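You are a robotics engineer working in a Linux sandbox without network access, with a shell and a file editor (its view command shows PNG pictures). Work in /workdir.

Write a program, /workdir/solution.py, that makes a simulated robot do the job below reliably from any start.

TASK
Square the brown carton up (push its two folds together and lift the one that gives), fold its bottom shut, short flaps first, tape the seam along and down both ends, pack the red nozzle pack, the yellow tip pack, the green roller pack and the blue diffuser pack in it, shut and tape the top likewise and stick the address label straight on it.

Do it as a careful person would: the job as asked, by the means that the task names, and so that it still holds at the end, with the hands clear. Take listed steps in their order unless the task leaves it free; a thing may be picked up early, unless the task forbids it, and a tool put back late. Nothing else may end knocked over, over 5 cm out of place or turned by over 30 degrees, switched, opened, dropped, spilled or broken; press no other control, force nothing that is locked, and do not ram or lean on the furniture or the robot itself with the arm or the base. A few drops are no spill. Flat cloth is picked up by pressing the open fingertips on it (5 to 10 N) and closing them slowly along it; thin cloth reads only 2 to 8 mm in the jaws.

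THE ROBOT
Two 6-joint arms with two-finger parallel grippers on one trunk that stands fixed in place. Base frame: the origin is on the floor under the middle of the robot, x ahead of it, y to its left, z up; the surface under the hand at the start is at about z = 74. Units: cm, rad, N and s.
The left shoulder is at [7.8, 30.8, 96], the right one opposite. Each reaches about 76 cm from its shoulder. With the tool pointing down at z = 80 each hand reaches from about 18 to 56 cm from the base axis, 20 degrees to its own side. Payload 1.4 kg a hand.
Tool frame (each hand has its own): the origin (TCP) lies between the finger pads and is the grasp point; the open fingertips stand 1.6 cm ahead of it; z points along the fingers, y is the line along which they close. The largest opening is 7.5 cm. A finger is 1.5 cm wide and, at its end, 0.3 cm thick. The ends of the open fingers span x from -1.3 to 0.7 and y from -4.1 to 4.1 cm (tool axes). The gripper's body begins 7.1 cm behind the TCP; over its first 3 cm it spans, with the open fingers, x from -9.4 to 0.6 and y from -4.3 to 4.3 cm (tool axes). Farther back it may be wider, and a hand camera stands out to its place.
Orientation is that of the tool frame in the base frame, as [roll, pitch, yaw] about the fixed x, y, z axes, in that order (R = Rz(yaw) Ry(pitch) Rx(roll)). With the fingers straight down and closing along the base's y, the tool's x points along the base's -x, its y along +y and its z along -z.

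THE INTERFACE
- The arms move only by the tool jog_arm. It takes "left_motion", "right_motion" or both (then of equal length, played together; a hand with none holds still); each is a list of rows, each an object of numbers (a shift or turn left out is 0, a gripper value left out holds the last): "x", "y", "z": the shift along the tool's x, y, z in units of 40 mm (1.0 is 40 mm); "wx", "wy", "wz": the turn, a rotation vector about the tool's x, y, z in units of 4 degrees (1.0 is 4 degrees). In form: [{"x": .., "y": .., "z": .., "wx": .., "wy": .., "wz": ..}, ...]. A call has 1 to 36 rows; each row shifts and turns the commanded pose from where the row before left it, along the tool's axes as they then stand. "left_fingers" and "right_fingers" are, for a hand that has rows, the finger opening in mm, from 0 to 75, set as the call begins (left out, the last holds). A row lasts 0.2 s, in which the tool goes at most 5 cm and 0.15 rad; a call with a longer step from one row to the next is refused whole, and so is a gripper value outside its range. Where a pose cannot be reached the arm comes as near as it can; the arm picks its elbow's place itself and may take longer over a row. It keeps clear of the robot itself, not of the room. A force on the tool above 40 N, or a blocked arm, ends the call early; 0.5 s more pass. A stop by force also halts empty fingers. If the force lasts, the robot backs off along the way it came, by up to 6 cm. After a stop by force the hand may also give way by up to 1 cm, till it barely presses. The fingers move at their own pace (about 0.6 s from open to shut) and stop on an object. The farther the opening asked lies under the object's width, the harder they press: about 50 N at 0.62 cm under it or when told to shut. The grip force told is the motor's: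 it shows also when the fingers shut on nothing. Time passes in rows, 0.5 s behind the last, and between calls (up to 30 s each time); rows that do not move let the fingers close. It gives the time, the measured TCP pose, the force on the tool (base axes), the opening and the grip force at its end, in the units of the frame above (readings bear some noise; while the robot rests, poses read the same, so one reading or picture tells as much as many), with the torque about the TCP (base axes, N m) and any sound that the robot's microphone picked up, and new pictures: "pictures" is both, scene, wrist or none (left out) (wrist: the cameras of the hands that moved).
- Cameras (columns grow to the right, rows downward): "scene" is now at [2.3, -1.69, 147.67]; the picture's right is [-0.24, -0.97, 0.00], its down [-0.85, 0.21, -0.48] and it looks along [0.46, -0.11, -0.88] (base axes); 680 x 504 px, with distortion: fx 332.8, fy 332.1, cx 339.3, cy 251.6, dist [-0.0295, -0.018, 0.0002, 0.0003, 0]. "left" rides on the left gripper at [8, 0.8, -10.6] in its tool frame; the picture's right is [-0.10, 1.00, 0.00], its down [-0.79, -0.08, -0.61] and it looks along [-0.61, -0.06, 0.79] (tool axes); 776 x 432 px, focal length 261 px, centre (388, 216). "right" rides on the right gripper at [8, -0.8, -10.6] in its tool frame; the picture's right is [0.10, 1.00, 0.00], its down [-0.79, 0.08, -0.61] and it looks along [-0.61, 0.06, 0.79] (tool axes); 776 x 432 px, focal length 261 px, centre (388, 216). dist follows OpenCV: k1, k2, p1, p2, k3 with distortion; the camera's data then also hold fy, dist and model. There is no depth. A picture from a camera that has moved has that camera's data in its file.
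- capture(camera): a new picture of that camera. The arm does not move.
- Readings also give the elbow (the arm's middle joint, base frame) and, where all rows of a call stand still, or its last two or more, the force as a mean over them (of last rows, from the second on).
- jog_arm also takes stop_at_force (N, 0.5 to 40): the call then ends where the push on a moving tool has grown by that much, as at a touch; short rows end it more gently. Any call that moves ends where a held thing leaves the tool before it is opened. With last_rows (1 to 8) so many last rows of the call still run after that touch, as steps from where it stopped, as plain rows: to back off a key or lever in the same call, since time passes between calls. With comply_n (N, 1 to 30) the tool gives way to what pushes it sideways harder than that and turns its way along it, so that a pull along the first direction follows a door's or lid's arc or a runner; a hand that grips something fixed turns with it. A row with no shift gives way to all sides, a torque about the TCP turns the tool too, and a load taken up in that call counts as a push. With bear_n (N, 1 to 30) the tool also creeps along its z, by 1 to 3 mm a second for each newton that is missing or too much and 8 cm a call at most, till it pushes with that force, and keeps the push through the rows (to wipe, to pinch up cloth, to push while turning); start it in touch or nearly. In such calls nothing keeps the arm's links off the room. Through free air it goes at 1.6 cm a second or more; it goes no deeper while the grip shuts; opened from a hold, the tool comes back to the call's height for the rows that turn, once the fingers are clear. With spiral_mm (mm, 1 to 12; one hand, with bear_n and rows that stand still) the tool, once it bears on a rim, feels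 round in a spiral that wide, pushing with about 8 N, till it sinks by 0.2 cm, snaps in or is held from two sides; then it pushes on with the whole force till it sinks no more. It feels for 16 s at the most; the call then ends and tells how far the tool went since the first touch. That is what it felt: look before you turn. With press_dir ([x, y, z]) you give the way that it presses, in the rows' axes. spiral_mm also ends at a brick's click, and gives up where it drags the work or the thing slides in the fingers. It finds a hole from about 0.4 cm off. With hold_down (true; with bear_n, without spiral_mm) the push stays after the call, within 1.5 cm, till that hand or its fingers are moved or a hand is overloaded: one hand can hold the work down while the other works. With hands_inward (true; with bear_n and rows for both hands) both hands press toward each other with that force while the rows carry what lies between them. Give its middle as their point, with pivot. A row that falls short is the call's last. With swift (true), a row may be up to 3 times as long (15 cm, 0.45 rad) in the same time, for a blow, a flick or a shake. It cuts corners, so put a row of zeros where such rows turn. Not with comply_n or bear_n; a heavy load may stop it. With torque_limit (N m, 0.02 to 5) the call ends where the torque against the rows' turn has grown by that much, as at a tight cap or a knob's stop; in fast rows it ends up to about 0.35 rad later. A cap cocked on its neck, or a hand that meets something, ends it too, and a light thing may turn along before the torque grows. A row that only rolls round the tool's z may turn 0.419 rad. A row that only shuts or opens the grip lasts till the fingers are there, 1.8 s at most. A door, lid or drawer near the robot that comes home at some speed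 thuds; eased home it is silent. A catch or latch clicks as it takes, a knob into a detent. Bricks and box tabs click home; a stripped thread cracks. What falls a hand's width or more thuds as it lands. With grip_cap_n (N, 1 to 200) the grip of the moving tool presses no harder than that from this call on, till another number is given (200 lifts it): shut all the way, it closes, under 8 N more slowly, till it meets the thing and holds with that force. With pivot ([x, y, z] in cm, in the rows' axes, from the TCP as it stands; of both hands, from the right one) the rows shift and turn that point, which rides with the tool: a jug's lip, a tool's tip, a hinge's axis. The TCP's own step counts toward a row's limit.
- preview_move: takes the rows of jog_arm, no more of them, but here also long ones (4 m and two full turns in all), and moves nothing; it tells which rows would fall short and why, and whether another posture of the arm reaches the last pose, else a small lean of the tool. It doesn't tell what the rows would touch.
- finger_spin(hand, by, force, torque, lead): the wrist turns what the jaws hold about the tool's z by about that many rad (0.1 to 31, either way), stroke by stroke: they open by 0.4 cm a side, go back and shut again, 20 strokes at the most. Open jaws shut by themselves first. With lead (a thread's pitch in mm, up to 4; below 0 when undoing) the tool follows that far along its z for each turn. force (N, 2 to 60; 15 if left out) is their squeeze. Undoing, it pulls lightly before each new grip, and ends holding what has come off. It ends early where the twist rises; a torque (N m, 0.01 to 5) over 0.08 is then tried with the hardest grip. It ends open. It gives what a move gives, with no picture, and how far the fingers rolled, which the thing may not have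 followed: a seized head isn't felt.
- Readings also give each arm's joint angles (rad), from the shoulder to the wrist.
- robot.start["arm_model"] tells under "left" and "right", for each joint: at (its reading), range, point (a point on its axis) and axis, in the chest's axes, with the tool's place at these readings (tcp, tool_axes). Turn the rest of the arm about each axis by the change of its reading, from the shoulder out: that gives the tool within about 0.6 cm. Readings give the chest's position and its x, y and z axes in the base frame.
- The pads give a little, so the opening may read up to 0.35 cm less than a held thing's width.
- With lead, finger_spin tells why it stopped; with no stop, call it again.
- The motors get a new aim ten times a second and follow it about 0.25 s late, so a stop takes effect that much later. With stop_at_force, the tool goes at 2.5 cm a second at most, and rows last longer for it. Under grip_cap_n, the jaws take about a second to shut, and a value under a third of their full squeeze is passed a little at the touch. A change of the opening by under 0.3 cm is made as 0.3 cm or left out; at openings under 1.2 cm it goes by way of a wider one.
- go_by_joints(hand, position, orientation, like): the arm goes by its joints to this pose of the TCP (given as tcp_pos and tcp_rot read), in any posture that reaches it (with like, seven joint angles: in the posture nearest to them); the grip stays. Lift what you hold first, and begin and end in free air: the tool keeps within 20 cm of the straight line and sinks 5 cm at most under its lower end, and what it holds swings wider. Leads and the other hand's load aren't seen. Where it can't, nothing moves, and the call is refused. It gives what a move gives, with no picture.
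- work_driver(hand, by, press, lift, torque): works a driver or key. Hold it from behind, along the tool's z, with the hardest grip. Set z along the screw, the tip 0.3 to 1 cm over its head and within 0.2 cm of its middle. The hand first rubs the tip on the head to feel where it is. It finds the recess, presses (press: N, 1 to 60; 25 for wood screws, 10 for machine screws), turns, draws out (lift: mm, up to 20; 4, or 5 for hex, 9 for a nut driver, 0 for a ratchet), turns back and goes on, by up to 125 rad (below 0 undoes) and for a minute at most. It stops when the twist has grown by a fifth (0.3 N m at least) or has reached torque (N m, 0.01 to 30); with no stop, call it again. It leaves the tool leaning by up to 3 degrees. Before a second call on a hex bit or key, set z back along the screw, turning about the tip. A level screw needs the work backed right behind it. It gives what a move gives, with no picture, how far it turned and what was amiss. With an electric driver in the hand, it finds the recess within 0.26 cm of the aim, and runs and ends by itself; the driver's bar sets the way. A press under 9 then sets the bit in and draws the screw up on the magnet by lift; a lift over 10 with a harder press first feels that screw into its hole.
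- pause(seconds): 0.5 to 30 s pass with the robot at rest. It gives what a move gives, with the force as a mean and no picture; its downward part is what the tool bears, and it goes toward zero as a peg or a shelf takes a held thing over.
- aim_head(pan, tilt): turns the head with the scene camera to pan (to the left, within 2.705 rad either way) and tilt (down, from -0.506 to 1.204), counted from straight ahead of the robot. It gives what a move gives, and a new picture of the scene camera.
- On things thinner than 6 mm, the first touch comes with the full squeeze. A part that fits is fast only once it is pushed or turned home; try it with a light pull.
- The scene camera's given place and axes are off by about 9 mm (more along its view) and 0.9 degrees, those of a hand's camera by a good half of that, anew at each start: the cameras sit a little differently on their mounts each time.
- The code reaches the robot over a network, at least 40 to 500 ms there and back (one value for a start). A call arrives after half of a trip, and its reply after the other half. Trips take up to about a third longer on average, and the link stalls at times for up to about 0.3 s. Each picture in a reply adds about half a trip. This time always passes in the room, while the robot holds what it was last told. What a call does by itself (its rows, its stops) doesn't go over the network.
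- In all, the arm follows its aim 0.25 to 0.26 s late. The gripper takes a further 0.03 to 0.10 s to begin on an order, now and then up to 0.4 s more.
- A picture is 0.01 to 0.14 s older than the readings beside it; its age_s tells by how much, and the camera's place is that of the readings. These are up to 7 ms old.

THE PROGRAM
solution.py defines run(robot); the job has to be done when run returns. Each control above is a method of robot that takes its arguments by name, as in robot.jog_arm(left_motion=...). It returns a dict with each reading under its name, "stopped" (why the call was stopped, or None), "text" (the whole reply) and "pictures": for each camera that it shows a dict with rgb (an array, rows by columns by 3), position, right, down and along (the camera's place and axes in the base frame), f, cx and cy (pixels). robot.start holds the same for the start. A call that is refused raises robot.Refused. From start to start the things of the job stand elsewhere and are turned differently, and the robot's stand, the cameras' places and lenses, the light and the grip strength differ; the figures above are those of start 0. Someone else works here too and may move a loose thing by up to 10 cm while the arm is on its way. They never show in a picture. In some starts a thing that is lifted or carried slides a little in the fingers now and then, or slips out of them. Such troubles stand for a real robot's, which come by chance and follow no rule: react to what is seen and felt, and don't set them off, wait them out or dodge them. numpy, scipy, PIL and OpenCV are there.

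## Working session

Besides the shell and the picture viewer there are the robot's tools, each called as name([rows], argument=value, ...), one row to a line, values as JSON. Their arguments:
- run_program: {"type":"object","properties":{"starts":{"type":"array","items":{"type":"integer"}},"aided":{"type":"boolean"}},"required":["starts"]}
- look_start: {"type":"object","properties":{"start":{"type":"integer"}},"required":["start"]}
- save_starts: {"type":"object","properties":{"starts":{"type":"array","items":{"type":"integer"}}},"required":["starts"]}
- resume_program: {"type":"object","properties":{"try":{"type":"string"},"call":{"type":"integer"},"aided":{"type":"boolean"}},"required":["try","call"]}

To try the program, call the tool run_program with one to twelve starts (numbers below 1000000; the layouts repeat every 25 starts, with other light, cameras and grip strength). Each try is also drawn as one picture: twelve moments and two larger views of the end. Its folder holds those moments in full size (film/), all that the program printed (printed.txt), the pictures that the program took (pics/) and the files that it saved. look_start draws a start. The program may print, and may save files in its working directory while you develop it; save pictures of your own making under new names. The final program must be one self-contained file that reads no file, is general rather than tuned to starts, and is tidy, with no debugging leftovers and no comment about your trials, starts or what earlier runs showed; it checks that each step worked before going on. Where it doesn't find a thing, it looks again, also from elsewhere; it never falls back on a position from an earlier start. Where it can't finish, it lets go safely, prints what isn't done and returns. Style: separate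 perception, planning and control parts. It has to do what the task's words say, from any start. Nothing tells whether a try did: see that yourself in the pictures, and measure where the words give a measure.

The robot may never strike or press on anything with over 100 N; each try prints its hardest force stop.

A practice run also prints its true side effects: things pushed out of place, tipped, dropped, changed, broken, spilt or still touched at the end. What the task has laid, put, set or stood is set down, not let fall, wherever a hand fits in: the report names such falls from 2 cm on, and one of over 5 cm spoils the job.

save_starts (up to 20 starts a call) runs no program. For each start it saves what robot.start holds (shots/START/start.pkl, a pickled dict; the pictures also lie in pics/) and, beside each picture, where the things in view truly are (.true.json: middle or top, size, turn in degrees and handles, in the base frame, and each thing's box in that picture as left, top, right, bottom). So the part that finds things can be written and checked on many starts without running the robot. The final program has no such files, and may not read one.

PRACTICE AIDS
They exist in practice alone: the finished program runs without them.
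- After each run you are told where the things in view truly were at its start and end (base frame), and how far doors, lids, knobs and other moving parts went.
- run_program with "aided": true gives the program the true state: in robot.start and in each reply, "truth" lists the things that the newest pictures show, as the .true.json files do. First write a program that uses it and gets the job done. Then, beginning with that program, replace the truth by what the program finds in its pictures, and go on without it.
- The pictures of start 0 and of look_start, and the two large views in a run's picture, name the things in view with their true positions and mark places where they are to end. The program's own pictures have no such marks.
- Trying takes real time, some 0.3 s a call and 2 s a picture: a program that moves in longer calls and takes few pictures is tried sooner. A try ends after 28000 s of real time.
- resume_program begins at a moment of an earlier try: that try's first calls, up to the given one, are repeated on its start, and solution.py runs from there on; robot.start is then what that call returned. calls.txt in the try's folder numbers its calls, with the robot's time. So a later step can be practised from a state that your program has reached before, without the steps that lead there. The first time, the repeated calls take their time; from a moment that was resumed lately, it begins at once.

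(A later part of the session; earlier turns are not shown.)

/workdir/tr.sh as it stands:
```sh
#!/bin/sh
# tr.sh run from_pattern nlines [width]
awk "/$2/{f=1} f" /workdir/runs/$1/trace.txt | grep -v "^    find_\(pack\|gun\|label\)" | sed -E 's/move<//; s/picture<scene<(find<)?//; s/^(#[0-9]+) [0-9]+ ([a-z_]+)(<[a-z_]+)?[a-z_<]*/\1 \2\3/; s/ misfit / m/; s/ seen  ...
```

run_program(starts=[0,2,7,12], aided=true)

```text
start 0: the program ran to its end; ended at 993 s after 430 calls; force stops 0; side effects: none; picture: runs/103_start0/film.png
truly, at the start (base frame, cm): brown carton middle [43.6, -23.1, 74.2], turned -72.0 degrees; red nozzle pack middle [43.4, -3.7, 75.5], turned 99.0 degrees; brown carton inside top [39.4, -24.6, 81.8], turned -72.0 degrees; yellow tip pack middle [39.0, 8.3, 75.4], turned -92.0 degrees; green roller pack middle [61.9, 4.9, 75.6], turned 133.0 degrees; blue diffuser pack middle [54.4, 15.4, 75.5], turned 33.0 degrees; address label middle [73.7, -6.7, 81.5], turned -87.0 degrees; brown carton left bottom flap middle [34.4, -22.5, 74.8], turned to 0.0 degrees (shut 90.0, open 0.0); brown carton front bottom flap middle [35.2, -25.9, 74.2], turned to 0.0 degrees (shut 90.0, open 0.0); brown carton left wall middle [42.5, -19.8, 74.8], turned to 2.0 degrees (shut 90.0, open 0.0); brown carton back bottom flap middle [39.9, -40.2, 75.1], turned to 0.0 degrees (shut 90.0, open 0.0); brown carton left top flap middle [50.6, -17.1, 74.8], turned to 0.0 degrees (shut 90.0, open 0.0); brown carton front top flap middle [52.0, -20.4, 74.2], turned to 0.0 degrees (shut 90.0, open 0.0); brown carton back wall middle [48.3, -37.4, 75.1], turned to 178.0 degrees (shut 90.0, open 0.0); brown carton back top flap middle [56.7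, -34.6, 75.1], turned to 0.0 degrees (shut 90.0, open 0.0)
truly, at the end (base frame, cm): brown carton middle [41.9, -13.9, 86.6], turned -38.0 degrees; red nozzle pack middle [50.8, 32.9, 75.5], turned 91.0 degrees; brown carton inside top [46.6, -7.8, 91.1], turned -38.0 degrees; yellow tip pack middle [40.8, 27.3, 75.4], turned -88.0 degrees; green roller pack middle [62.3, 29.0, 75.6], turned 145.0 degrees; blue diffuser pack middle [59.7, 23.1, 75.5], turned 36.0 degrees; address label middle [73.7, -6.7, 81.5], turned -87.0 degrees; red tape gun middle [49.4, -55.4, 76.9], turned 36.0 degrees
truly, parts that move: brown carton left bottom flap turns from 90 (shut) to 0 (open) degrees: 0 at the start, 0 to 160.6 on the way, 97.5 at the end; brown carton front bottom flap turns from 90 (shut) to 0 (open) degrees: 0 at the start, -2 to 90.8 on the way, 90.7 at the end; brown carton left wall turns from 90 (shut) to 0 (open) degrees: 2 at the start, 2 to 135 on the way, 89.4 at the end; brown carton back bottom flap turns from 90 (shut) to 0 (open) degrees: 0 at the start, -18.2 to 91.2 on the way, 90.7 at the end; brown carton left top flap turns from 90 (shut) to 0 (open) degrees: 0 at the start, 0 to 1.5 on the way, 1.1 at the end; brown carton front top flap turns from 90 (shut) to 0 (open) degrees: 0 at the start, -0.9 to 10.1 on the way, 0.4 at the end; brown carton back wall turns from 90 (shut) to 0 (open) degrees: 178 at the start, 45 to 178 on the way, 90.6 at the end; brown carton back top flap turns from 90 (shut) to 0 (open) degrees: 0 at the start, -2.9 to 3.3 on the way, 0.5 at the end
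FAILED taping its bottom: a move was stopped: stopped in row 5 (left hand): the arm was blocked (hand on something outside); the commanded pose is now the measured one | 993 s, 426 calls, 94 pics | ['the green pack has moved @ see_pack_below < take_pack', 'a move was stopped: stopped in row 2 (left hand): the arm was blocked (hand on the other arm); the commanded pose is now the measured one @ send < <genexpr>', 'a move was stopped: stopped in row 7 (left hand): the arm was blocked (hand on something outside); the commanded pose is now the measured one @ send < <genexpr>', 'a hand fell short on its way @ travel < tape_seam', 'a move was stopped: stopped in row 5 (left hand): the arm was blocked (hand on something outside); the commanded pose is now the measured one @ send < <genexpr>', 'a move was stopped: stopped in row 5 (left hand): the arm was blocked (hand on something outside); the commanded pose is now the measured one @ send < <genexpr>', 'a hand fell short on its way @ travel < put_gun']

start 2: the program ran to its end; ended at 817 s after 362 calls; force stops 0; side effects: none; picture: runs/103_start2/film.png
truly, at the start (base frame, cm): brown carton middle [45.6, -16.2, 74.2], turned -69.0 degrees; red nozzle pack middle [37.4, 7.6, 75.5], turned -107.0 degrees; brown carton inside top [41.5, -17.8, 81.8], turned -69.0 degrees; yellow tip pack middle [46.6, 3.6, 75.4], turned 39.0 degrees; green roller pack middle [45.5, 16.4, 75.6], turned -167.0 degrees; blue diffuser pack middle [56.9, 10.3, 75.5], turned -8.0 degrees; address label middle [67.9, 3.1, 81.5], turned -77.0 degrees; brown carton left bottom flap middle [36.4, -16.0, 74.8], turned to 0.0 degrees (shut 90.0, open 0.0); brown carton front bottom flap middle [37.4, -19.4, 74.2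], turned to 0.0 degrees (shut 90.0, open 0.0); brown carton left wall middle [44.3, -12.9, 74.8], turned to 2.0 degrees (shut 90.0, open 0.0); brown carton back bottom flap middle [42.8, -33.4, 75.1], turned to 0.0 degrees (shut 90.0, open 0.0); brown carton back wall middle [51.1, -30.1, 75.1], turned to 178.0 degrees (shut 90.0, open 0.0); brown carton left top flap middle [52.3, -9.8, 74.8], turned to 0.0 degrees (shut 90.0, open 0.0); brown carton front top flap middle [53.9, -13.0, 74.2], turned to 0.0 degrees (shut 90.0, open 0.0); brown carton back top flap middle [59.4, -26.9, 75.1], turned to 0.0 degrees (shut 90.0, open 0.0)
truly, at the end (base frame, cm): brown carton middle [39.0, -20.5, 86.6], turned -18.0 degrees; red nozzle pack middle [41.2, 37.4, 75.5], turned -85.0 degrees; brown carton inside top [41.4, -13.2, 91.1], turned -18.0 degrees; yellow tip pack middle [47.7, 28.2, 75.4], turned -44.0 degrees; green roller pack middle [50.8, 38.2, 75.6], turned 93.0 degrees; blue diffuser pack middle [35.6, 28.2, 75.5], turned -42.0 degrees; address label middle [67.9, 3.1, 81.5], turned -77.0 degrees; brown carton front bottom flap middle [39.9, -17.6, 94.0], turned to 53.3 degrees (shut 90.0, open 0.0); brown carton front top flap middle [39.1, -20.0, 77.8], turned to 7.4 degrees (shut 90.0, open 0.0); red tape gun middle [54.0, -56.9, 76.9], turned 20.0 degrees; brown carton left bottom flap middle [34.6, -11.1, 90.8], turned to 97.8 degrees (shut 90.0, open 0.0); brown carton left wall middle [31.1, -9.7, 86.6], turned to 87.4 degrees (shut 90.0, open 0.0)
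truly, parts that move: brown carton left bottom flap turns from 90 (shut) to 0 (open) degrees: 0 at the start, 0 to 160.9 on the way, 97.8 at the end; brown carton front bottom flap turns from 90 (shut) to 0 (open) degrees: 0 at the start, -2.9 to 90.9 on the way, 53.3 at the end; brown carton left wall turns from 90 (shut) to 0 (open) degrees: 2 at the start, 2 to 135 on the way, 87.4 at the end; brown carton back bottom flap turns from 90 (shut) to 0 (open) degrees: 0 at the start, -18.2 to 29.9 on the way, 14.5 at the end; brown carton back wall turns from 90 (shut) to 0 (open) degrees: 178 at the start, 45 to 178 on the way, 92.6 at the end; brown carton left top flap turns from 90 (shut) to 0 (open) degrees: 0 at the start, 0 to 0 on the way, -0 at the end; brown carton front top flap turns from 90 (shut) to 0 (open) degrees: 0 at the start, -0.5 to 18.8 on the way, 7.4 at the end; brown carton back top flap turns from 90 (shut) to 0 (open) degrees: 0 at the start, -11.7 to 2.8 on the way, 0.2 at the end
FAILED taping its bottom: the carton has moved | 817 s, 362 calls, 80 pics | ['a move was stopped: stopped in row 2 (left hand): the arm was blocked (hand on something outside); the commanded pose is now the measured one @ send < <genexpr>', 'the carton has moved @ approach < hold_flaps', 'the carton has moved @ approach < hold_flaps', 'the carton has moved @ approach < hold_flaps', 'the carton has moved @ approach < hold_flaps']

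start 7: the program ran to its end; ended at 1278 s after 652 calls; force stops 0; side effects: none; picture: runs/103_start7/film.png
truly, at the start (base frame, cm): brown carton middle [47.1, -26.2, 74.2], turned -11.0 degrees; red nozzle pack middle [39.2, -2.4, 75.5], turned -101.0 degrees; brown carton inside top [46.3, -30.6, 81.8], turned -11.0 degrees; yellow tip pack middle [36.7, 19.0, 75.4], turned 133.0 degrees; green roller pack middle [51.5, 20.7, 75.6], turned 102.0 degrees; blue diffuser pack middle [46.3, 9.3, 75.5], turned 16.0 degrees; address label middle [61.9, 1.8, 81.5], turned -108.0 degrees; brown carton left wall middle [43.6, -25.6, 74.8], turned to 2.0 degrees (shut 90.0, open 0.0); brown carton left top flap middle [45.2, -17.2, 74.8], turned to 0.0 degrees (shut 90.0, open 0.0); brown carton left bottom flap middle [42.1, -33.9, 74.8], turned to 0.0 degrees (shut 90.0, open 0.0); brown carton front top flap middle [48.7, -17.5, 74.2], turned to 0.0 degrees (shut 90.0, open 0.0); brown carton front bottom flap middle [45.5, -35.0, 74.2], turned to 0.0 degrees (shut 90.0, open 0.0); brown carton back wall middle [61.8, -29.0, 75.1], turned to 178.0 degrees (shut 90.0, open 0.0); brown carton back top flap middle [63.5, -20.2, 75.1], turned to 0.0 degrees (shut 90.0, open 0.0); brown carton back bottom flap middle [60.2, -37.7, 75.1], turned to 0.0 degrees (shut 90.0, open 0.0); brown carton right top flap middle [66.8, -21.3, 74.4], turned to -0.0 degrees (shut 90.0, open 0.0)
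truly, at the end (base frame, cm): brown carton middle [50.0, -5.9, 79.2], turned -90.0 degrees; yellow tip pack middle [45.6, -12.7, 76.1], turned -95.0 degrees; blue diffuser pack middle [46.5, -5.5, 76.0], turned -90.0 degrees; address label middle [61.9, 1.8, 81.5], turned -108.0 degrees; red tape gun middle [50.0, -62.3, 76.9], turned 23.0 degrees; brown carton right top flap middle [42.3, -17.4, 87.7], turned to 1.4 degrees (shut 90.0, open 0.0); brown carton right wall middle [42.3, -17.5, 79.2], turned to 87.6 degrees (shut 90.0, open 0.0)
truly, parts that move: brown carton left wall turns from 90 (shut) to 0 (open) degrees: 2 at the start, 2 to 135 on the way, 87.6 at the end; brown carton left top flap turns from 90 (shut) to 0 (open) degrees: 0 at the start, -1.5 to 2.5 on the way, 1.4 at the end; brown carton left bottom flap turns from 90 (shut) to 0 (open) degrees: 0 at the start, 0 to 160.5 on the way, 89.7 at the end; brown carton front top flap turns from 90 (shut) to 0 (open) degrees: 0 at the start, -2.4 to 5.6 on the way, 0 at the end; brown carton front bottom flap turns from 90 (shut) to 0 (open) degrees: 0 at the start, -1.9 to 90.4 on the way, 90.1 at the end; brown carton back wall turns from 90 (shut) to 0 (open) degrees: 178 at the start, 45 to 178 on the way, 92.4 at the end; brown carton back top flap turns from 90 (shut) to 0 (open) degrees: 0 at the start, 0 to 18.5 on the way, 5 at the end; brown carton back bottom flap turns from 90 (shut) to 0 (open) degrees: 0 at the start, -18.8 to 90.6 on the way, 90.1 at the end
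FAILED folding its top shut: the flaps do not stay down | 1278 s, 652 calls, 97 pics | []

start 12: the program ran to its end; ended at 643 s after 254 calls; force stops 0; side effects: none; picture: runs/103_start12/film.png
truly, at the start (base frame, cm): brown carton middle [51.0, -14.9, 74.2], turned -57.0 degrees; red nozzle pack middle [40.6, 9.5, 75.5], turned -18.0 degrees; brown carton inside top [47.2, -17.3, 81.8], turned -57.0 degrees; yellow tip pack middle [44.2, 27.4, 75.4], turned 108.0 degrees; green roller pack middle [53.9, 24.8, 75.6], turned 6.0 degrees; blue diffuser pack middle [53.6, 9.7, 75.5], turned 81.0 degrees; address label middle [74.3, 3.9, 81.5], turned -77.0 degrees; brown carton left bottom flap middle [42.0, -16.5, 74.8], turned to 0.0 degrees (shut 90.0, open 0.0); brown carton front bottom flap middle [43.5, -19.7, 74.2], turned to 0.0 degrees (shut 90.0, open 0.0); brown carton left wall middle [49.1, -12.0, 74.8], turned to 2.0 degrees (shut 90.0, open 0.0); brown carton left top flap middle [56.3, -7.4, 74.8], turned to 0.0 degrees (shut 90.0, open 0.0); brown carton front top flap middle [58.5, -10.1, 74.2], turned to 0.0 degrees (shut 90.0, open 0.0); brown carton back bottom flap middle [51.6, -32.3, 75.1], turned to 0.0 degrees (shut 90.0, open 0.0); brown carton back wall middle [59.1, -27.6, 75.1], turned to 178.0 degrees (shut 90.0, open 0.0); brown carton back top flap middle [66.6, -22.8, 75.1], turned to 0.0 degrees (shut 90.0, open 0.0)
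truly, at the end (base frame, cm): brown carton middle [44.6, -10.8, 86.6], turned -36.0 degrees; red nozzle pack middle [63.6, 32.6, 75.5], turned -5.0 degrees; brown carton inside top [49.1, -4.6, 91.1], turned -36.0 degrees; yellow tip pack middle [44.2, 27.4, 75.4], turned 108.0 degrees; green roller pack middle [53.9, 24.8, 75.6], turned 6.0 degrees; blue diffuser pack middle [62.8, 19.9, 75.5], turned 177.0 degrees; address label middle [74.3, 3.9, 81.5], turned -77.0 degrees
truly, parts that move: brown carton left bottom flap turns from 90 (shut) to 0 (open) degrees: 0 at the start, 0 to 159.9 on the way, 89.2 at the end; brown carton front bottom flap turns from 90 (shut) to 0 (open) degrees: 0 at the start, 0 to 27.1 on the way, 14.7 at the end; brown carton left wall turns from 90 (shut) to 0 (open) degrees: 2 at the start, 2 to 135 on the way, 87.4 at the end; brown carton left top flap turns from 90 (shut) to 0 (open) degrees: 0 at the start, -0.1 to 0 on the way, -0.1 at the end; brown carton front top flap turns from 90 (shut) to 0 (open) degrees: 0 at the start, -3.1 to 9.2 on the way, -1.1 at the end; brown carton back bottom flap turns from 90 (shut) to 0 (open) degrees: 0 at the start, -16.2 to 90.6 on the way, 68.6 at the end; brown carton back wall turns from 90 (shut) to 0 (open) degrees: 178 at the start, 45 to 178 on the way, 92.6 at the end; brown carton back top flap turns from 90 (shut) to 0 (open) degrees: 0 at the start, 0 to 18.6 on the way, 10 at the end
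FAILED folding its bottom shut: a move was stopped: stopped in row 9 (left hand): the arm was blocked; the commanded pose is now the measured one | 643 s, 249 calls, 60 pics | ['a move was stopped: stopped in row 8 (left hand): the arm was blocked (hand on the other arm); the commanded pose is now the measured one @ send < <genexpr>', 'a move was stopped: stopped in row 11 (left hand): the arm was blocked (hand on the other arm); the commanded pose is now the measured one @ send < <genexpr>', 'a move was stopped: stopped in row 3 (left hand): the arm was blocked; the commanded pose is now the measured one @ send < <genexpr>', 'a move was stopped: stopped in row 9 (left hand): the arm was blocked; the commanded pose is now the measured one @ send < <genexpr>']
```

```bash
cd /workdir; for s in 0 2 12; do echo ==== $s; ./tr.sh 103_start$s "STEP 3" 120 170 | grep -v "settle\|travel\|see_carton\|squeeze\|anchor" | awk '/attempt fold_pair/{n++} n>=2' | head -22; done
```

```text
==== 0
--- attempt fold_pair at call 103
    find_carton  [42.9 -4.8 -1.3 93.4 94.4 -6.4 -3.6] m0.02 s0.96
    find_carton  [47.2 -7.9 57.  90.5 93.  -7.1 -0.5] m0.02 s0.95
    find_carton  [47.3 -7.9 57.2 93.8 93.2 -7.1 -0.9] m0.02 s0.90
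#115 lead_flaps<fold_pair L[50.2 -1.5 99.2] F[3 9 5] R[43.1 -14.3 99.5] F[-6 -8 4] g7.4 | C=[42.7 -14.7 86.6],-32,t90 | bB=13 | fB=12
#116 lead_flaps<fold_pair L[50. -2.1 99. ] F[2 11 2] R[43.6 -13.6 99.2] F[-4 -8 6] g7.4 | fB=19 | bB=17
#117 lead_flaps<fold_pair L[49.6 -2.6 97.9] F[2 14 4] R[43.6 -13.2 98.1] F[-6 -11 3] g7.4 | C=[43.1 -14.3 86.6],-30,t90 | bB=27 | th=87
#118 lead_flaps<fold_pair L[49. -2.6 96.3] F[7 9 4] R[43.1 -13.1 96.6] F[-3 -10 6] g7.4 SHORT | fB=24 | bB=42 | bT=3
#120 lead_flaps<fold_pair L[50.3 -0.8 96.8] F[8 13 4] R[44.8 -11.3 96.7] F[-3 -12 5] g7.4 | C=[44.7 -11.9 86.6],-31,t90 | bB=41
#121 lead_flaps<fold_pair L[51.7 0.1 98. ] F[2 3 0] R[43.7 -12.6 96.4] F[-2 -3 -2] g7.4 STOPPED stopped in row 2 (left hand): the arm was blocked (hand on the other arm) 
TROUBLE a move was stopped: stopped in row 2 (left hand): the arm was blocked (hand on the other arm) @ send < <genexpr>
#122 free_hands<fold L[51.6 0.1 97.9] F[1 2 0] R[43.8 -12.6 96.4] F[-4 -3 -1] g7.4
#125 see_things PIC
#126 see_things PIC
#127 see_things PIC
#128 see_things PIC
    find_carton  [49.7 -5.5 61.4 78.7 78.1 87.6  6.3] m0.03 s0.96
    find_carton  [49.7 -5.5 61.9 90.1 86.5 50.6  5.8] m0.04 s0.95
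    find_carton  [47.4 -6.5 56.2 83.9 90.2 59.5  5.8] m0.05 s0.95
    find_carton  [47.4 -6.5 55.9 84.7 73.1 81.2  3.2] m0.03 s0.89
#141 lead_flaps<fold_pair L[48.3 -1.1 96.9] F[3 5 2] R[45. -10.7 99. ] F[-3 -7 1] g7.4 | C=[43. -12.6 86.6],-32,t90 | bB=43 | fB=31
#142 lead_flaps<fold_pair L[48. -1.6 96. ] F[5 4 4] R[45.7 -9.4 97.7] F[-1 -4 4] g7.4 SHORT | bB=54 | fB=49
==== 2
--- attempt fold_pair at call 106
    find_carton  [42.8 -3.8 -4.4 91.8 92.  -4.1  0.9] m0.01 s0.97
    find_carton  [44.8 -7.1 57.7 89.9 92.  -3.7 -1.1] m0.01 s0.93
    find_carton  [44.9 -7.4 57.9 90.  90.  -5.3  0. ] m0.01 s0.87
#118 lead_flaps<fold_pair L[47.5 -1.1 98.9] F[3 8 3] R[40.9 -12.9 99. ] F[-5 -8 4] g7.4 | bB=19 | fB=21
#119 lead_flaps<fold_pair L[47. -2. 98.1] F[5 9 2] R[40.8 -12.4 98.2] F[-2 -7 7] g7.4 | C=[40.1 -13.2 86.6],-31,t90 | bB=29
#120 lead_flaps<fold_pair L[47.2 -2. 97. ] F[7 5 5] R[41.3 -11.4 96.9] F[1 -4 6] g7.4 | fB=44
#121 lead_flaps<fold_pair L[46.6 -2.7 96.5] F[6 5 6] R[41.3 -11. 94.9] F[-1 -4 7] g7.4 | C=[38.8 -14. 86.6],-37,t90 | fB=70 | fT=3
#122 lead_flaps<fold_pair L[46.5 -3. 95.8] F[1 7 8] R[41.5 -10.9 93.2] F[0 -1 11] g7.4 | C=[38.2 -14.8 86.6],-37,t90 | fB=91 | bB=25 | fT=9
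#123 lead_flaps<fold_pair L[46.6 -3.1 95.5] F[3 6 12] R[41.5 -11.1 93.2] F[-4 -3 14] g7.4
#124 lead_flaps<fold_pair L[46.6 -3.1 95. ] F[2 7 12] R[41.5 -11.1 93.2] F[-4 -2 14] g7.4
#125 lead_flaps<fold_pair L[46.8 -2.8 94.1] F[3 6 14] R[41.5 -11.1 93.2] F[-5 -2 13] g7.4 | bB=29
#126 lead_flaps<fold_pair L[46.8 -2.4 93.3] F[1 5 18] R[41.5 -11.1 93.2] F[-4 -2 13] g7.4
#127 lead_flaps<fold_pair L[47. -2.4 93.5] F[0 7 14] R[41.5 -11.1 93.1] F[-4 -3 16] g7.4
#128 pause<lead_flaps
#129 lead_flaps<fold_pair L[50. 3. 99.4] F[-1 0 -1] R[38.3 -17. 100.1] F[3 1 1] g7.4 | C=[39.2 -17.5 86.6],-21,t90 | fB=54 | bB=14 | fT=1
    find_carton  [ 42.7 -10.7  68.5  77.   76.2  87.4  59.9] m0.02 s0.95
    find_carton  [ 42.6 -10.7  68.   77.6  80.1  86.9  58.9] m0.02 s0.95
    find_carton  [44.6 -6.9 58.2 86.5 86.5 14.3 61.7] m0.03 s0.96
    find_carton  [44.9 -7.2 59.7  3.  -1.2 11.3 -5.1] m0.04 s0.66
#143 lead_flaps<fold_pair L[47.5 -0.3 98.3] F[5 6 4] R[42.4 -10.1 93.2] F[-4 -4 15] g7.4 | fB=90 | bB=23 | fT=4
#144 lead_flaps<fold_pair L[47.2 -1.2 97.8] F[8 7 4] R[42.3 -10.1 93.2] F[-6 -6 14] g7.4 | bB=27
==== 12
--- attempt fold_pair at call 85
    find_carton  [43.8 -4.8 -3.3 90.9 90.9  3.1  0.1] m0.02 s0.96
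    find_carton  [47.4 -6.6 56.9 90.2 91.1  0.9  0.8] m0.02 s0.95
    find_carton  [47.5 -6.7 57.1 89.9 89.6  0.8  0.2] m0.01 s0.89
#97 lead_flaps<fold_pair L[50.5 0.7 98.5] F[1 10 3] R[43.6 -13.2 99.6] F[-4 -10 5] g7.4 | C=[43.2 -13.2 86.7],-30,t90 | fB=10 | bB=11
#98 lead_flaps<fold_pair L[50.2 0.1 98.3] F[5 9 7] R[44. -12.6 99.3] F[-8 -12 7] g7.5 | fB=15 | bB=16
#99 lead_flaps<fold_pair L[49.9 -0.3 98. ] F[9 14 8] R[44.3 -12.2 99.2] F[-6 -13 7] g7.4 | fB=19 | bB=20 | bT=3
#100 lead_flaps<fold_pair L[49.9 -0.3 98. ] F[6 15 7] R[44.4 -12.1 99.1] F[-7 -13 9] g7.4 SHORT
#102 lead_flaps<fold_pair L[46.9 -1.4 95.8] F[0 7 3] R[47.9 -6.6 98. ] F[-3 -7 0] g7.4 SHORT | C=[48. -4.7 86.6],-11,t88 | fB=7
#104 lead_flaps<fold_pair L[45.3 -2.2 91.2] F[1 5 7] R[45.8 -7.7 92.6] F[-1 -5 6] g7.4 | C=[48.5 -4.8 86.6],-1,t90 | bB=24 | fT=9
#105 lead_flaps<fold_pair L[45.8 -1.8 89.9] F[-5 4 13] R[45. -8. 91.5] F[3 -4 8] g7.4 | lB=97 | bB=31
#106 pause<lead_flaps
#107 lead_flaps<fold_pair L[52.9 3.8 99.3] F[-3 1 0] R[41.5 -14.3 99.3] F[0 -1 0] g7.4 | bB=20 | fT=1
    find_carton  [49.7  3.1 87.3 80.7 77.2 87.   8. ] m0.04 s0.93
    find_carton  [49.6  3.  87.2 77.  77.1 87.2  8.1] m0.04 s0.93
    find_carton  [47.5 -4.4 43.8 81.9 81.7 19.2  9.3] m0.03 s0.93
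    find_carton  [47.7 -4.2 46.2 93.  93.2 38.4  3.5] m0.09 s0.96
    find_carton  [ 47.9  -4.5  53.3  50.1 105.1  58.9   2.4] m0.06 s0.95
    find_carton  [48.  -4.6 52.6 90.3 90.1 60.5  0.4] m0.05 s0.84
#130 lead_flaps<fold_pair L[51.3 3.3 97.3] F[3 11 1] R[43.3 -9.5 99.1] F[-4 -9 6] g7.4 | C=[43.5 -9. 86.6],-36,t90 | bB=25 | fB=11
#131 lead_flaps<fold_pair L[51.5 3.4 97. ] F[8 10 2] R[44.1 -8.2 98.8] F[-10 -12 5] g7.5 | C=[43.7 -8.5 86.6],-36,t90 | fB=18
#132 lead_flaps<fold_pair L[51.1 3.3 96.4] F[10 11 2] R[44.2 -7.6 97.7] F[-7 -12 7] g7.4 | C=[44.2 -8.4 86.6],-33,t90 | bB=34
```

```bash
cd /workdir; ./tr.sh 103_start7 "STEP 3" 120 150 | grep -v "settle\|travel\|see_carton\|squeeze\|anchor" | awk '/attempt fold_pair/{n++} n>=2' | head -12;  ./tr.sh 103_start7 "STEP 11" 24 190 | grep -v "settle\|travel"; grep -n "STEP" runs/103_start7/trace.txt | tr '\n' ' '; grep -c . runs/103_start7/trace.txt
```

```text
--- attempt fold_pair at call 101
    find_carton  [41.4 -4.9 -3.3 89.8 94.9 -3.3 -0.2] m0.02 s0.96
    find_carton  [44.4 -8.1 62.3 91.7 91.7 -3.7 -1.6] m0.01 s0.93
    find_carton  [44.5 -8.3 62.9 85.1 95.3 -4.7  2.3] m0.02 s0.89
#113 lead_flaps<fold_pair L[46.6 -1.1 99. ] F[3 8 6] R[40.8 -14.8 99.4] F[-2 -8 7] g7.4 | bB=14 | fB=12
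#114 lead_flaps<fold_pair L[46.4 -1.8 98.7] F[2 12 6] R[41.1 -14.3 99. ] F[-3 -9 8] g7.4 | bB=19 | fB=17
#115 lead_flaps<fold_pair L[46.2 -2.3 98.3] F[6 12 6] R[41.2 -14. 98.7] F[-7 -12 7] g7.4 | bB=25 | bT=4
#116 lead_flaps<fold_pair L[45.9 -2.5 96.3] F[7 10 6] R[40.7 -13.9 96.9] F[-5 -11 4] g7.4 | fB=24 | bB=35
#117 lead_flaps<fold_pair L[45.6 -3.1 94.7] F[5 6 5] R[40.5 -13.7 95.8] F[-3 -8 5] g7.4 | C=[40.6 -14.1 86.6],-26,t90 | bB=64
#118 lead_flaps<fold_pair L[45.2 -4. 93.3] F[3 3 6] R[41. -12.8 94.1] F[1 -6 5] g7.4 | C=[41.5 -12.2 86.6],-27,t90 | fB=19 | bB=88 | bT=10
#119 lead_flaps<fold_pair L[45.5 -2.2 95.5] F[6 15 3] R[41.8 -13.6 96.6] F[-7 -14 -1] g7.4 | C=[41.9 -12.3 87.4],-27,t93 | fB=10 | bB=68 | bT=4
#120 lead_flaps<fold_pair L[44.3 -4. 93.6] F[4 4 4] R[40.9 -12.8 94.4] F[-4 -7 4] g7.4 | C=[41.3 -12. 86.6],-28,t90 | fB=17 | bB=86
=== STEP 11 folding its top shut at call 318
--- attempt fold_pair at call 318
#321 see_carton PIC
    find_carton  [41.8 -5.1  3.1 -3.  -1.2  2.5  0.8] m0.00 s0.92
#322 lead_flaps<fold_pair L[40.8 7.6 91.4] F[-5 10 7] R[40.3 -17. 91.7] F[-1 -11 8]
#323 lead_flaps<fold_pair L[40.8 7.4 91.3] F[-3 14 13] R[40.3 -16.9 91.6] F[-3 -13 13]
#324 lead_flaps<fold_pair L[40.8 7.4 91.3] F[-2 14 12] R[40.3 -16.9 91.5] F[-5 -14 12]
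#325 lead_flaps<fold_pair L[40.8 7.4 91.3] F[-2 14 13] R[40.3 -16.9 91.5] F[-5 -15 10]
#326 lead_flaps<fold_pair L[40.8 7.4 91.2] F[-4 15 13] R[40.3 -16.9 91.5] F[-4 -13 12]
#327 lead_flaps<fold_pair L[40.8 7.4 91.2] F[-2 12 16] R[40.3 -16.9 91.5] F[-4 -12 15]
#328 lead_flaps<fold_pair L[40.8 7.4 91.2] F[-5 15 14] R[40.3 -16.9 91.5] F[-4 -14 17]
#329 lead_flaps<fold_pair L[40.8 7.4 91.2] F[-3 15 14] R[40.3 -16.9 91.5] F[-3 -13 14]
#330 lead_flaps<fold_pair L[40.8 7.4 91.2] F[-4 15 14] R[40.3 -16.9 91.5] F[-3 -13 16]
#331 lead_flaps<fold_pair L[40.8 7.4 91.2] F[-3 15 14] R[40.3 -16.9 91.5] F[-3 -12 16]
#332 lead_flaps<fold_pair L[40.8 7.4 91.2] F[-4 14 14] R[40.3 -16.9 91.5] F[-2 -13 15]
#333 lead_flaps<fold_pair L[40.8 7.4 91.2] F[-3 14 15] R[40.3 -16.9 91.5] F[-3 -14 16]
#334 lead_flaps<fold_pair L[40.8 7.4 91.2] F[-3 14 15] R[40.3 -16.9 91.5] F[-3 -13 15]
#335 lead_flaps<fold_pair L[40.8 7.5 91.2] F[-2 13 14] R[40.3 -16.9 91.5] F[-3 -14 15]
#336 lead_flaps<fold_pair L[40.8 7.5 91.2] F[-3 13 15] R[40.3 -16.9 91.5] F[-2 -13 14]
#337 lead_flaps<fold_pair L[41.1 12.2 92.1] F[1 -2 1] R[40.4 -22. 92.4] F[-2 1 0]
#338 see_carton PIC
    find_carton  [41.9 -5.1  3.  -0.2  2.   2.6  2.7] m0.01 s0.93
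1:=== STEP 0 finding the things at call 0 20:=== STEP 1 squaring the carton up at call 10 87:=== STEP 2 standing it bottom up at call 66 107:=== STEP 3 folding its bottom shut at call 80 191:=== STEP 4 taping its bottom at call 149 295:=== STEP 5 laying it over at call 239 317:=== STEP 6 standing it upright at call 254 330:=== STEP 7 packing the red pack at call 262 347:=== STEP 8 packing the yellow pack at call 276 365:=== STEP 9 packing the green pack at call 291 381:=== STEP 10 packing the blue pack at call 304 398:=== STEP 11 folding its top shut at call 318 775
```

```bash
cd /workdir; ./tr.sh 103_start0 "STEP 4" 75 200 | grep -v "settle\|see_carton\|anchor" | sed -n '8,62p' | cut -c1-185
```

```text
    find_carton  [44.8 -7.4 58.3 93.8 98.3 50.8 35.9] m0.02 s0.96
#168 travel<reach_for_gun L[24.3 48.8 97.5] F[-2 -3 -2] R[53.2 -73.1 81.9] F[-3 2 1]
#169 travel<reach_for_gun L[22. 50.5 98.2] F[0 -1 -1] R[53.2 -73.3 82.1] F[-3 4 0]
#172 reach_for_gun<tow_gun PIC
#173 tow_gun<take_gun R[53.3 -73.3 77.2] F[3 -3 0] g6.0
#174 grip<tow_gun R[53.5 -73.1 77.3] F[0 -2 2] g2.2 | gun=[66.7 -66.9 77.3],15,t9
#175 tow_gun<take_gun R[41.7 -65.3 77. ] F[4 -4 -1] g2.2 | gun=[52.6 -55. 77.4],35,t11
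#177 tow_gun<take_gun R[41.4 -64.5 76.8] F[-2 4 2] g2.2
#178 grip<tow_gun R[41.3 -64.6 76.9] F[1 0 0] g5.0 | gun=[52.7 -54.7 76.9],36,t0
#179 tow_gun<take_gun R[41.2 -64.4 81.4] F[0 0 -2] g5.0
#180 travel<park R[20. -50.1 97.9] F[1 -1 0]
#181 see_gun PIC
#182 travel<reach_for_gun R[48.7 -59.4 83.2] F[-1 1 0]
#184 reach_for_gun<take_gun PIC
#185 take_gun<tape R[48.9 -59.3 76.1] F[1 -2 0] g6.0
#186 grip<take_gun R[49. -59.4 76.1] F[-1 1 0] g2.2
#187 take_gun<tape R[49.1 -59.3 84.1] F[1 -1 -4] g2.2 | gun=[52.6 -54.4 84.6],35,t0
    find_carton  [44.8 -7.4 58.6 94.4 96.6 51.3 37.9] m0.02 s0.96
#189 travel<tape R[63.5 -20.8 112.1] F[-5 0 -5] g2.2 | gun=[65. -22.2 106. ],69,t96
#190 travel<tape R[63.7 -18.1 110.4] F[-9 1 -8] g2.2 | gun=[64.7 -19.6 104.2],135,t92
#191 go<tape R[63.7 -18.1 110.4] F[-3 0 -5] g2.2
#192 tape PIC
    find_roller  [-0.2  0.2  0.7  0.2] m0.11 s0.75
#193 travel<approach L[37.9 -6.4 100. ] F[-4 4 -2]
    find_carton  [45.  -7.4 57.5 90.1 90.4 52.9 38.8] m0.05 s0.72
#197 hold_flaps<tape L[41.1 -5.7 97.8] F[4 -3 3] g7.5
#198 hold_flaps<tape L[38.1 -6.6 95.2] F[1 1 6] g7.5 | C=[39.7 -14.4 86.7],-32,t90 | fB=49 | bB=79 | fT=5
#199 hold_flaps<tape L[37.4 -7.2 93.7] F[3 1 15] g7.5 | C=[39.3 -15. 86.5],-32,t90 | fB=64 | bB=90 | fT=10 | bT=-0
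#200 hold_flaps<tape L[38.4 -8.3 95.1] F[0 1 2] g7.5 STOPPED stopped in row 7 (left hand): the arm was blocked (hand on something outside) | C=[40.3 -15.7 86.6],-30,t90 | fB=42 | gun=[6
TROUBLE a move was stopped: stopped in row 7 (left hand): the arm was blocked (hand on something outside) @ send < <genexpr>
#202 free_hands L[39.2 -8.6 96. ] F[1 -2 2] g7.5 R[63. -18.4 105.5] F[-3 1 -5] g2.2 | gun=[62.8 -20. 99.4],165,t86 | bB=74 | th=88
#203 travel<park L[20. 50.1 98. ] F[2 1 1] g7.5 | C=[39.8 -15.8 86.6],-29,t90 | bB=54
#204 travel<put_gun R[45.4 -59.3 83.8] F[2 -4 -3] g2.2 | gun=[49.1 -54.3 84. ],35,t5
#205 put_gun<free_hands R[45.1 -59.3 78.3] F[0 0 -3] g2.2 | gun=[48.9 -54.2 78.7],35,t5
#206 put_gun<free_hands R[45.4 -59.5 76. ] F[-1 0 3] g2.2 | gun=[49.3 -54.4 77. ],35,t2
#207 grip<let_go R[44.5 -58.6 76. ] F[0 0 6] g6.0
#208 put_gun<free_hands R[44.4 -58.9 81.1] F[-4 4 -1] g6.0
#209 travel<park R[17.9 -49.1 99.8] F[2 -2 1]
#210 see_things PIC
#211 see_things PIC
#212 see_things PIC
    find_carton  [43.9 -9.2 62.2 93.2 92.6 57.3 43.5] m0.02 s0.96
#214 travel<approach L[48.8 1.7 87. ] F[-4 2 0] R[35.8 -19.6 86.8] F[-1 0 0]
    find_carton  [44.  -9.2 62.2 89.3 95.9 57.8 42.6] m0.02 s0.96
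#218 squeeze_along<shift_box L[46.7 -1.7 87. ] F[2 3 -3] R[37.5 -16.6 87. ] F[-3 -3 -1] | C=[39.4 -16.3 86.7],-29,t90
#219 squeeze_along<shift_box L[51. -0.8 87. ] F[-6 4 -1] R[39.7 -14.1 87. ] F[0 -4 0] | C=[41.4 -14.1 86.6],-39,t90
#220 squeeze_along<shift_box L[53.5 2.4 87. ] F[-4 1 0] R[37.4 -16.9 86.5] F[2 -1 0]
    find_carton  [46.6 -8.2 52.4 92.4 93.6 57.3 42.6] m0.02 s0.95
#222 travel<reach_for_gun L[20.1 50. 97.9] F[1 1 1] R[41.1 -58.7 82.2] F[-2 1 0]
```

```bash
cd /workdir; ./tr.sh 103_start0 "STEP 4" 400 200 | grep -v "settle\|see_carton\|anchor\|see_things\|gun<\|_gun\|grip\|park" | awk '/#222/{n=1} /#23[0-9]/{n=1} n' | cut -c1-170 | head -72; sed -n '/    def tape(self, top)/,/    def return_gun/p' src/e_job.py
```

```text
#231 travel<tape R[63.7 -23.7 109. ] F[-6 0 -7] g2.2 | gun=[64.5 -25.3 102.4],114,t93
#232 travel<tape R[64. -21. 107.3] F[2 -1 -4] g2.2 | gun=[64.1 -22.7 100.7],157,t88
#233 go<tape R[64. -21.1 107.3] F[-1 -1 -4] g2.2
#234 tape PIC
    find_roller  [-1.4  0.7  1.4  2.2] m0.07 s0.69
#235 travel<approach L[43.3 -5.7 101.9] F[-3 3 -1]
    find_carton  [46.8 -8.2 52.4 90.5 92.2  0.2 47.7] m0.04 s0.72
#238 hold_flaps<tape L[43.5 -6.2 97.7] F[1 -2 2] g7.5
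#239 hold_flaps<tape L[43.1 -6. 96. ] F[0 1 5] g7.5 | fB=55 | bB=63
#240 hold_flaps<tape L[42.7 -5.9 94. ] F[2 -1 14] g7.4 | fB=75 | bB=84
#241 hold_flaps<tape L[42.7 -5.6 93. ] F[-1 0 22] g7.4 | fB=86 | bB=91
#243 see_shut_box<tape PIC
    find_carton  [46.6 -8.2 51.1] m0.01 s0.71
#244 go<tape_first_end R[65.7 -21.6 105. ] F[-4 0 -5] g2.2 | gun=[65.2 -22.7 98.5],151,t87
#245 go<tape_first_end R[66.2 -21.6 105.4] F[-6 0 -5] g2.2 | gun=[65.8 -22.8 98.8],151,t88
#246 go<tape_first_end R[64.3 -20. 105.1] F[9 -4 -3] g2.2 HEARD rip | gun=[63.7 -21.5 98.4],149,t88
#247 go<tape_first_end R[63.6 -19.3 105.5] F[11 -4 -2] g2.2 | gun=[63.3 -20.9 98.7],147,t88
#248 go<tape_first_end R[63.5 -19.3 106.4] F[9 -6 -4] g2.2 | gun=[63.3 -21. 99.7],147,t88
#249 go<tape_first_end R[63.4 -19.3 108. ] F[2 -4 -6] g2.2 HEARD rip | gun=[63.2 -21. 101.4],147,t88
#250 go<tape_first_end R[63.4 -19.3 109.7] F[5 -4 -5] g2.2 HEARD rip | gun=[63.2 -20.9 103. ],146,t88
#251 go<tape_first_end R[64.3 -20. 109.5] F[9 -1 -1] g2.2 | gun=[63.9 -21.1 102.8],149,t88
#252 go<tape_seam R[64.9 -20.1 113. ] F[-5 1 -6] g2.2 | gun=[64.5 -21.2 106.3],148,t88
#253 go<tape_seam R[62.3 -18.4 112.7] F[4 0 -2] g2.2 | gun=[61.9 -19.8 105.9],151,t87
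#254 go<tape_seam R[62.2 -18. 112.8] F[4 -1 -4] g2.2 | gun=[61.8 -19.4 106.1],151,t87
#255 go<tape_seam R[61.5 -17.9 111.7] F[2 0 4] g2.2 HEARD rip | gun=[61. -19.2 105.2],147,t88
#256 go<roll R[60.5 -17. 111.9] F[2 -1 4] g2.2 HEARD rip | gun=[60. -18.4 105.4],148,t88
#257 go<roll R[58.8 -15.6 112.2] F[6 -1 4] g2.2 HEARD rip | gun=[58.5 -17.1 105.6],152,t87
#258 roll<tape_seam PIC
    find_roller_end  [0.1 1.4 0. ] m0.00 s1.41
#259 go<roll R[57.3 -14.3 112.6] F[6 0 3] g2.2 | gun=[57.2 -16.1 106. ],157,t87
#260 go<roll R[54.9 -12.1 113.1] F[6 1 3] g2.2 HEARD rip | gun=[55.1 -14.1 106.5],171,t86
#261 roll<tape_seam PIC
    find_roller_end  [0.  0.6 0. ] m0.00 s1.53
#262 lift_left_hand<tape_seam L[43. -3.1 97.1] F[3 -4 0] g4.0
#263 travel<tape_seam L[41.9 38.1 98.1] F[-4 -4 -1] g4.0
#264 go<roll R[51.8 -9.3 113.7] F[1 0 2] g2.2 HEARD rip | gun=[52.5 -11.8 107.2],-130,t85
#265 roll<tape_seam PIC
    find_roller_end  [ 0. -0.  0.] m0.00 s1.44
#266 go<roll R[48. -6.1 114. ] F[2 0 2] g2.2 HEARD rip, rip | gun=[49.3 -9.1 107.7],-72,t85
#267 go<roll R[44.3 -3. 113.9] F[-3 -1 -2] g2.2 | gun=[46.3 -6.5 108. ],-56,t84
#268 roll<tape_seam PIC
    find_roller_end  [-0.1 -0.2  0. ] m0.00 s1.47
#269 go<roll R[39.7 1.2 113.1] F[0 0 0] g2.2 HEARD rip | gun=[42.6 -3. 107.8],-50,t83
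#270 go<roll R[35.7 4.3 111.8] F[2 2 2] g2.2 HEARD rip, rip | gun=[39.1 -0.2 107.3],-47,t83
#271 go<roll R[32.9 6.7 110.3] F[0 -1 -2] g2.2 | gun=[36.8 2.1 106.5],-45,t82
#272 roll<tape_seam PIC
    find_roller_end  [-0.6  1.6  0. ] m0.00 s0.24
#273 travel<tape_seam L[51.6 -3.4 95.9] F[-7 2 -1] SHORT
TROUBLE a hand fell short on its way @ travel < tape_seam
#275 free_hands L[51.7 -3.4 95.9] F[1 0 0] R[32.9 6.7 110.3] F[0 0 0] g2.2 SHORT
    find_carton  [ 46.6  -8.2  52.3  85.3  89.9  86.2 -12.9] m0.02 s0.79
    find_carton  [ 46.6  -8.2  52.4  88.2  83.   86.2 -12.8] m0.02 s0.79
#299 travel<tape R[63.8 -23.4 112.2] F[3 -1 -2] g2.2 | gun=[65.3 -24.8 105.9],60,t96
#300 travel<tape R[64.1 -20.9 110.5] F[5 -2 -2] g2.2 | gun=[65. -22.3 104.1],133,t91
#301 go<tape R[64.1 -20.8 110.4] F[-2 0 -5] g2.2
#302 tape PIC
    find_roller  [-0.6  0.4  0.5  0.8] m0.09 s0.74
#303 travel<approach L[43.2 -5.7 102.1] F[-3 3 0]
    find_carton  [ 46.6  -8.1  52.   90.2  90.2   0.1 -13.3] m0.01 s0.65
#306 hold_flaps<tape L[43.4 -5.7 96.9] F[3 -4 1] g7.5
#307 hold_flaps<tape L[42. -4.6 93.7] F[-2 2 2] g7.5
#308 hold_flaps<tape L[42. -4.5 93.4] F[-3 2 17] g7.4
#309 hold_flaps<tape L[41.7 -4.2 92.5] F[-3 1 23] g7.4
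#311 see_shut_box<tape PIC
    find_carton  [46.6 -8.1 51.5] m0.01 s0.65
#312 go<tape_first_end R[64. -21.1 106.6] F[0 1 -3] g2.2 | gun=[64.3 -22.1 100.3],138,t91
#313 go<tape_first_end R[64. -21. 106.3] F[1 0 -3] g2.2 | gun=[64.3 -22.1 99.9],138,t91
#314 go<tape_first_end R[62. -19.7 105.9] F[6 -5 -4] g2.2 HEARD rip | gun=[62.4 -21.2 99.5],138,t91
#315 go<tape_first_end R[61.8 -19.3 105.8] F[8 -6 -2] g2.2
#316 go<tape_first_end R[61.7 -19.3 106.6] F[3 -5 -6] g2.2 | gun=[62.2 -20.9 100.2],137,t91
#317 go<tape_first_end R[61.8 -19.2 108.1] F[5 -5 -6] g2.2 HEARD rip | gun=[62.2 -20.8 101.7],137,t91
#318 go<tape_first_end R[61.7 -19.1 109.8] F[2 -4 -8] g2.2 HEARD rip | gun=[62.2 -20.8 103.5],136,t91
    def tape(self, top):
        arms, bench = self.arms, self.bench
        self.shift_box(self.taping_place(top), 2.5, 7.0)
        self.take_gun()
        self.see_carton()
        roller = Roller(arms, bench.carton)
        along, height, lean = LINING_UP
        arms.travel({"right": taping_pose(roller.box, (0, along, top + height), lean, force=(0, 0))}, bench.blocks())
        roller.go(along, top + height, lean, learn=(0.7, 0.7, 0.7))
        fit = find_roller(self.eyes.scene(), roller.gun())
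        expect(fit.seen > 0.5 and norm(fit.values[:2]) < 4.0, "the gun does not sit right in the hand")
        roller.correct(roller.box.R.T @ vec(*fit.values[:2], 0))
        self.hold_flaps(top)
        roller.box = self.see_shut_box(top)[1]
        self.tape_first_end(roller, top)
        self.tape_seam(roller, top)
        unbroken = self.tape_second_end(roller, top)
        self.lift_left_hand()
        self.park("left")
        self.put_gun()
        self.park()
        seam, end = taped_share(*self.see_shut_box(top), top)
        expect(unbroken and seam > 0.8 and end >= 3.0, "the tape does not cover the seam and the ends")
        bench.form = shut_form(top)

    def hold_flaps(self, top):
        """Presses both long flaps down with the open left hand."""
        arms, box, hinge = self.arms, self.bench.carton, top + FLAPS[-1].rise
        self.approach({"left": straddle_pose(box, hinge + 9.0)}, {"left": FULL_OPENING})
        arms.move({"left": arms.lagging("left", straddle_pose(box, hinge + 4.5))})
        for height, force in ((3.0, 6.0), (1.5, 14.0), (0.3, 20.0)):
            arms.move({"left": straddle_pose(box, hinge + height, force)}, step=0.8)
        expect(arms.point("left")[2] < TABLE + hinge + 1.8, "the long flaps do not go down")
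        arms.grip("left", 4.0)

    def tape_first_end(self, roller, top):
        """Sets the tape on the far end and rolls it up to the edge; where it is not heard to unwind, the roller is set anew."""
        for aside in (0.0, 1.2, -2.4):
            roller.correct(AHEAD * aside)
            for _ in range(2):
                roller.go(-WALL - 2.0, top - 4.6, -10, learn=(0.7, 0.6, 0.6))
            self.arms.heard = ""
            for _ in range(2):
                roller.go(-WALL, top - 4.6, -10, (6.0, 0.0))
                roller.correct(LEFT * (-WALL - roller.place()[1]))
            for depth in (3.3, 2.0, 0.5):
                roller.go(-WALL, top - depth, -10, (6.0, 0.0))
            roller.go(-WALL - 1.0, top - 0.5, -10)
            if "rip" in self.arms.heard:
                break
        expect("rip" in self.arms.heard, "the tape does not stick to the far end")
        self.arms.heard = ""

    def tape_seam(self, roller, top):
        arms, bench = self.arms, self.bench
        blocks = bench.blocks("carton") + [box_block(roller.box, top)]
        level = top + ROLLER_RADIUS

        def roll(*steps):
            """Rolls on, and then looks how far the roller is off its course."""
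            for along, lean in steps:
                roller.go(along, level, lean, (0.0, -6.0), learn=(0.6, 0.4, 0.0))
                roller.correct(UP * 0.7 * (level - roller.place()[2]))
            fit = find_roller_end(self.eyes.scene(), roller.box, roller.place())
            if fit.seen > 0.7:
                roller.correct(fit.values * (0.8, 0.5, 0.0))

        for along in (-10.6, -9.8, -9.0):
            roller.go(roller.place()[1], level + 1.7, -10, learn=(0.6, 0.0, 0.6))
            for _ in range(2):
                roller.go(along, level + 1.7, -10, learn=(0.6, 0.6, 0.6))
            roller.go(along, level, -10, (0.0, -6.0))
            if roller.place()[2] > top + 0.2:
                break
        roll((-9.3, -9), (-7.8, -7))
        roll((-6.0, -4), (-4.0, 0))
        self.lift_left_hand()
        arms.travel({"left": Pose(vec(42.0, 38.0, 98.0), pointing(55, -70))}, bench.blocks())
        roll((-2.0, 7))
        roll((0.0, 15), (1.8, 24))
        roll((4.0, 35), (6.0, 44), (7.5, 52))
        pose = expect(plan_hold_down(roller.box, top, bench.fixtures()), "the box cannot be held down")
        arms.travel({"left": shifted(pose, UP * 3.0)}, blocks, keep=2.0)
        for force in (7.0, 14.0, 20.0):
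            arms.move({"left": bearing("left", pose, (spot(pose, *TIP), -UP * force))})
        for along in (9.0, 10.3):
            roller.go(along, level, 52, (0.0, -6.0), learn=(0.6, 0.4, 0.0))

    def tape_second_end(self, roller, top):
        """Rolls the tape down the near end and tips the gun till its blade cuts. Returns whether the strip was whole till then."""
        for along, height in ((10.6, 2.2), (WALL + 1.5, 2.0), (WALL + 1.5, -0.8), (WALL + 1.2, -0.8)):
            roller.go(along, top + height, 52, learn=(0.6, 0.3, 0.6))
        for _ in range(2):
            roller.go(WALL, top - 0.8, 52, (-6.0, 0.0))
            roller.correct(LEFT * (WALL - roller.place()[1]))
        for depth in (2.3, 3.8, 5.6):
            roller.go(WALL, top - depth, 52, (-6.0, 0.0), learn=(0.6, 0.0, 0.4))
        unbroken, self.arms.heard = "snap" not in self.arms.heard, ""
        for lean in (42, 34, 27, 20, 14):
            roller.go(WALL, top - 5.6, lean, (-4.5, 0.0))
            if "snap" in self.arms.heard:
                break
        roller.go(WALL + 3.5, top - 5.0, lean)
        return unbroken

    def return_gun(self):
```

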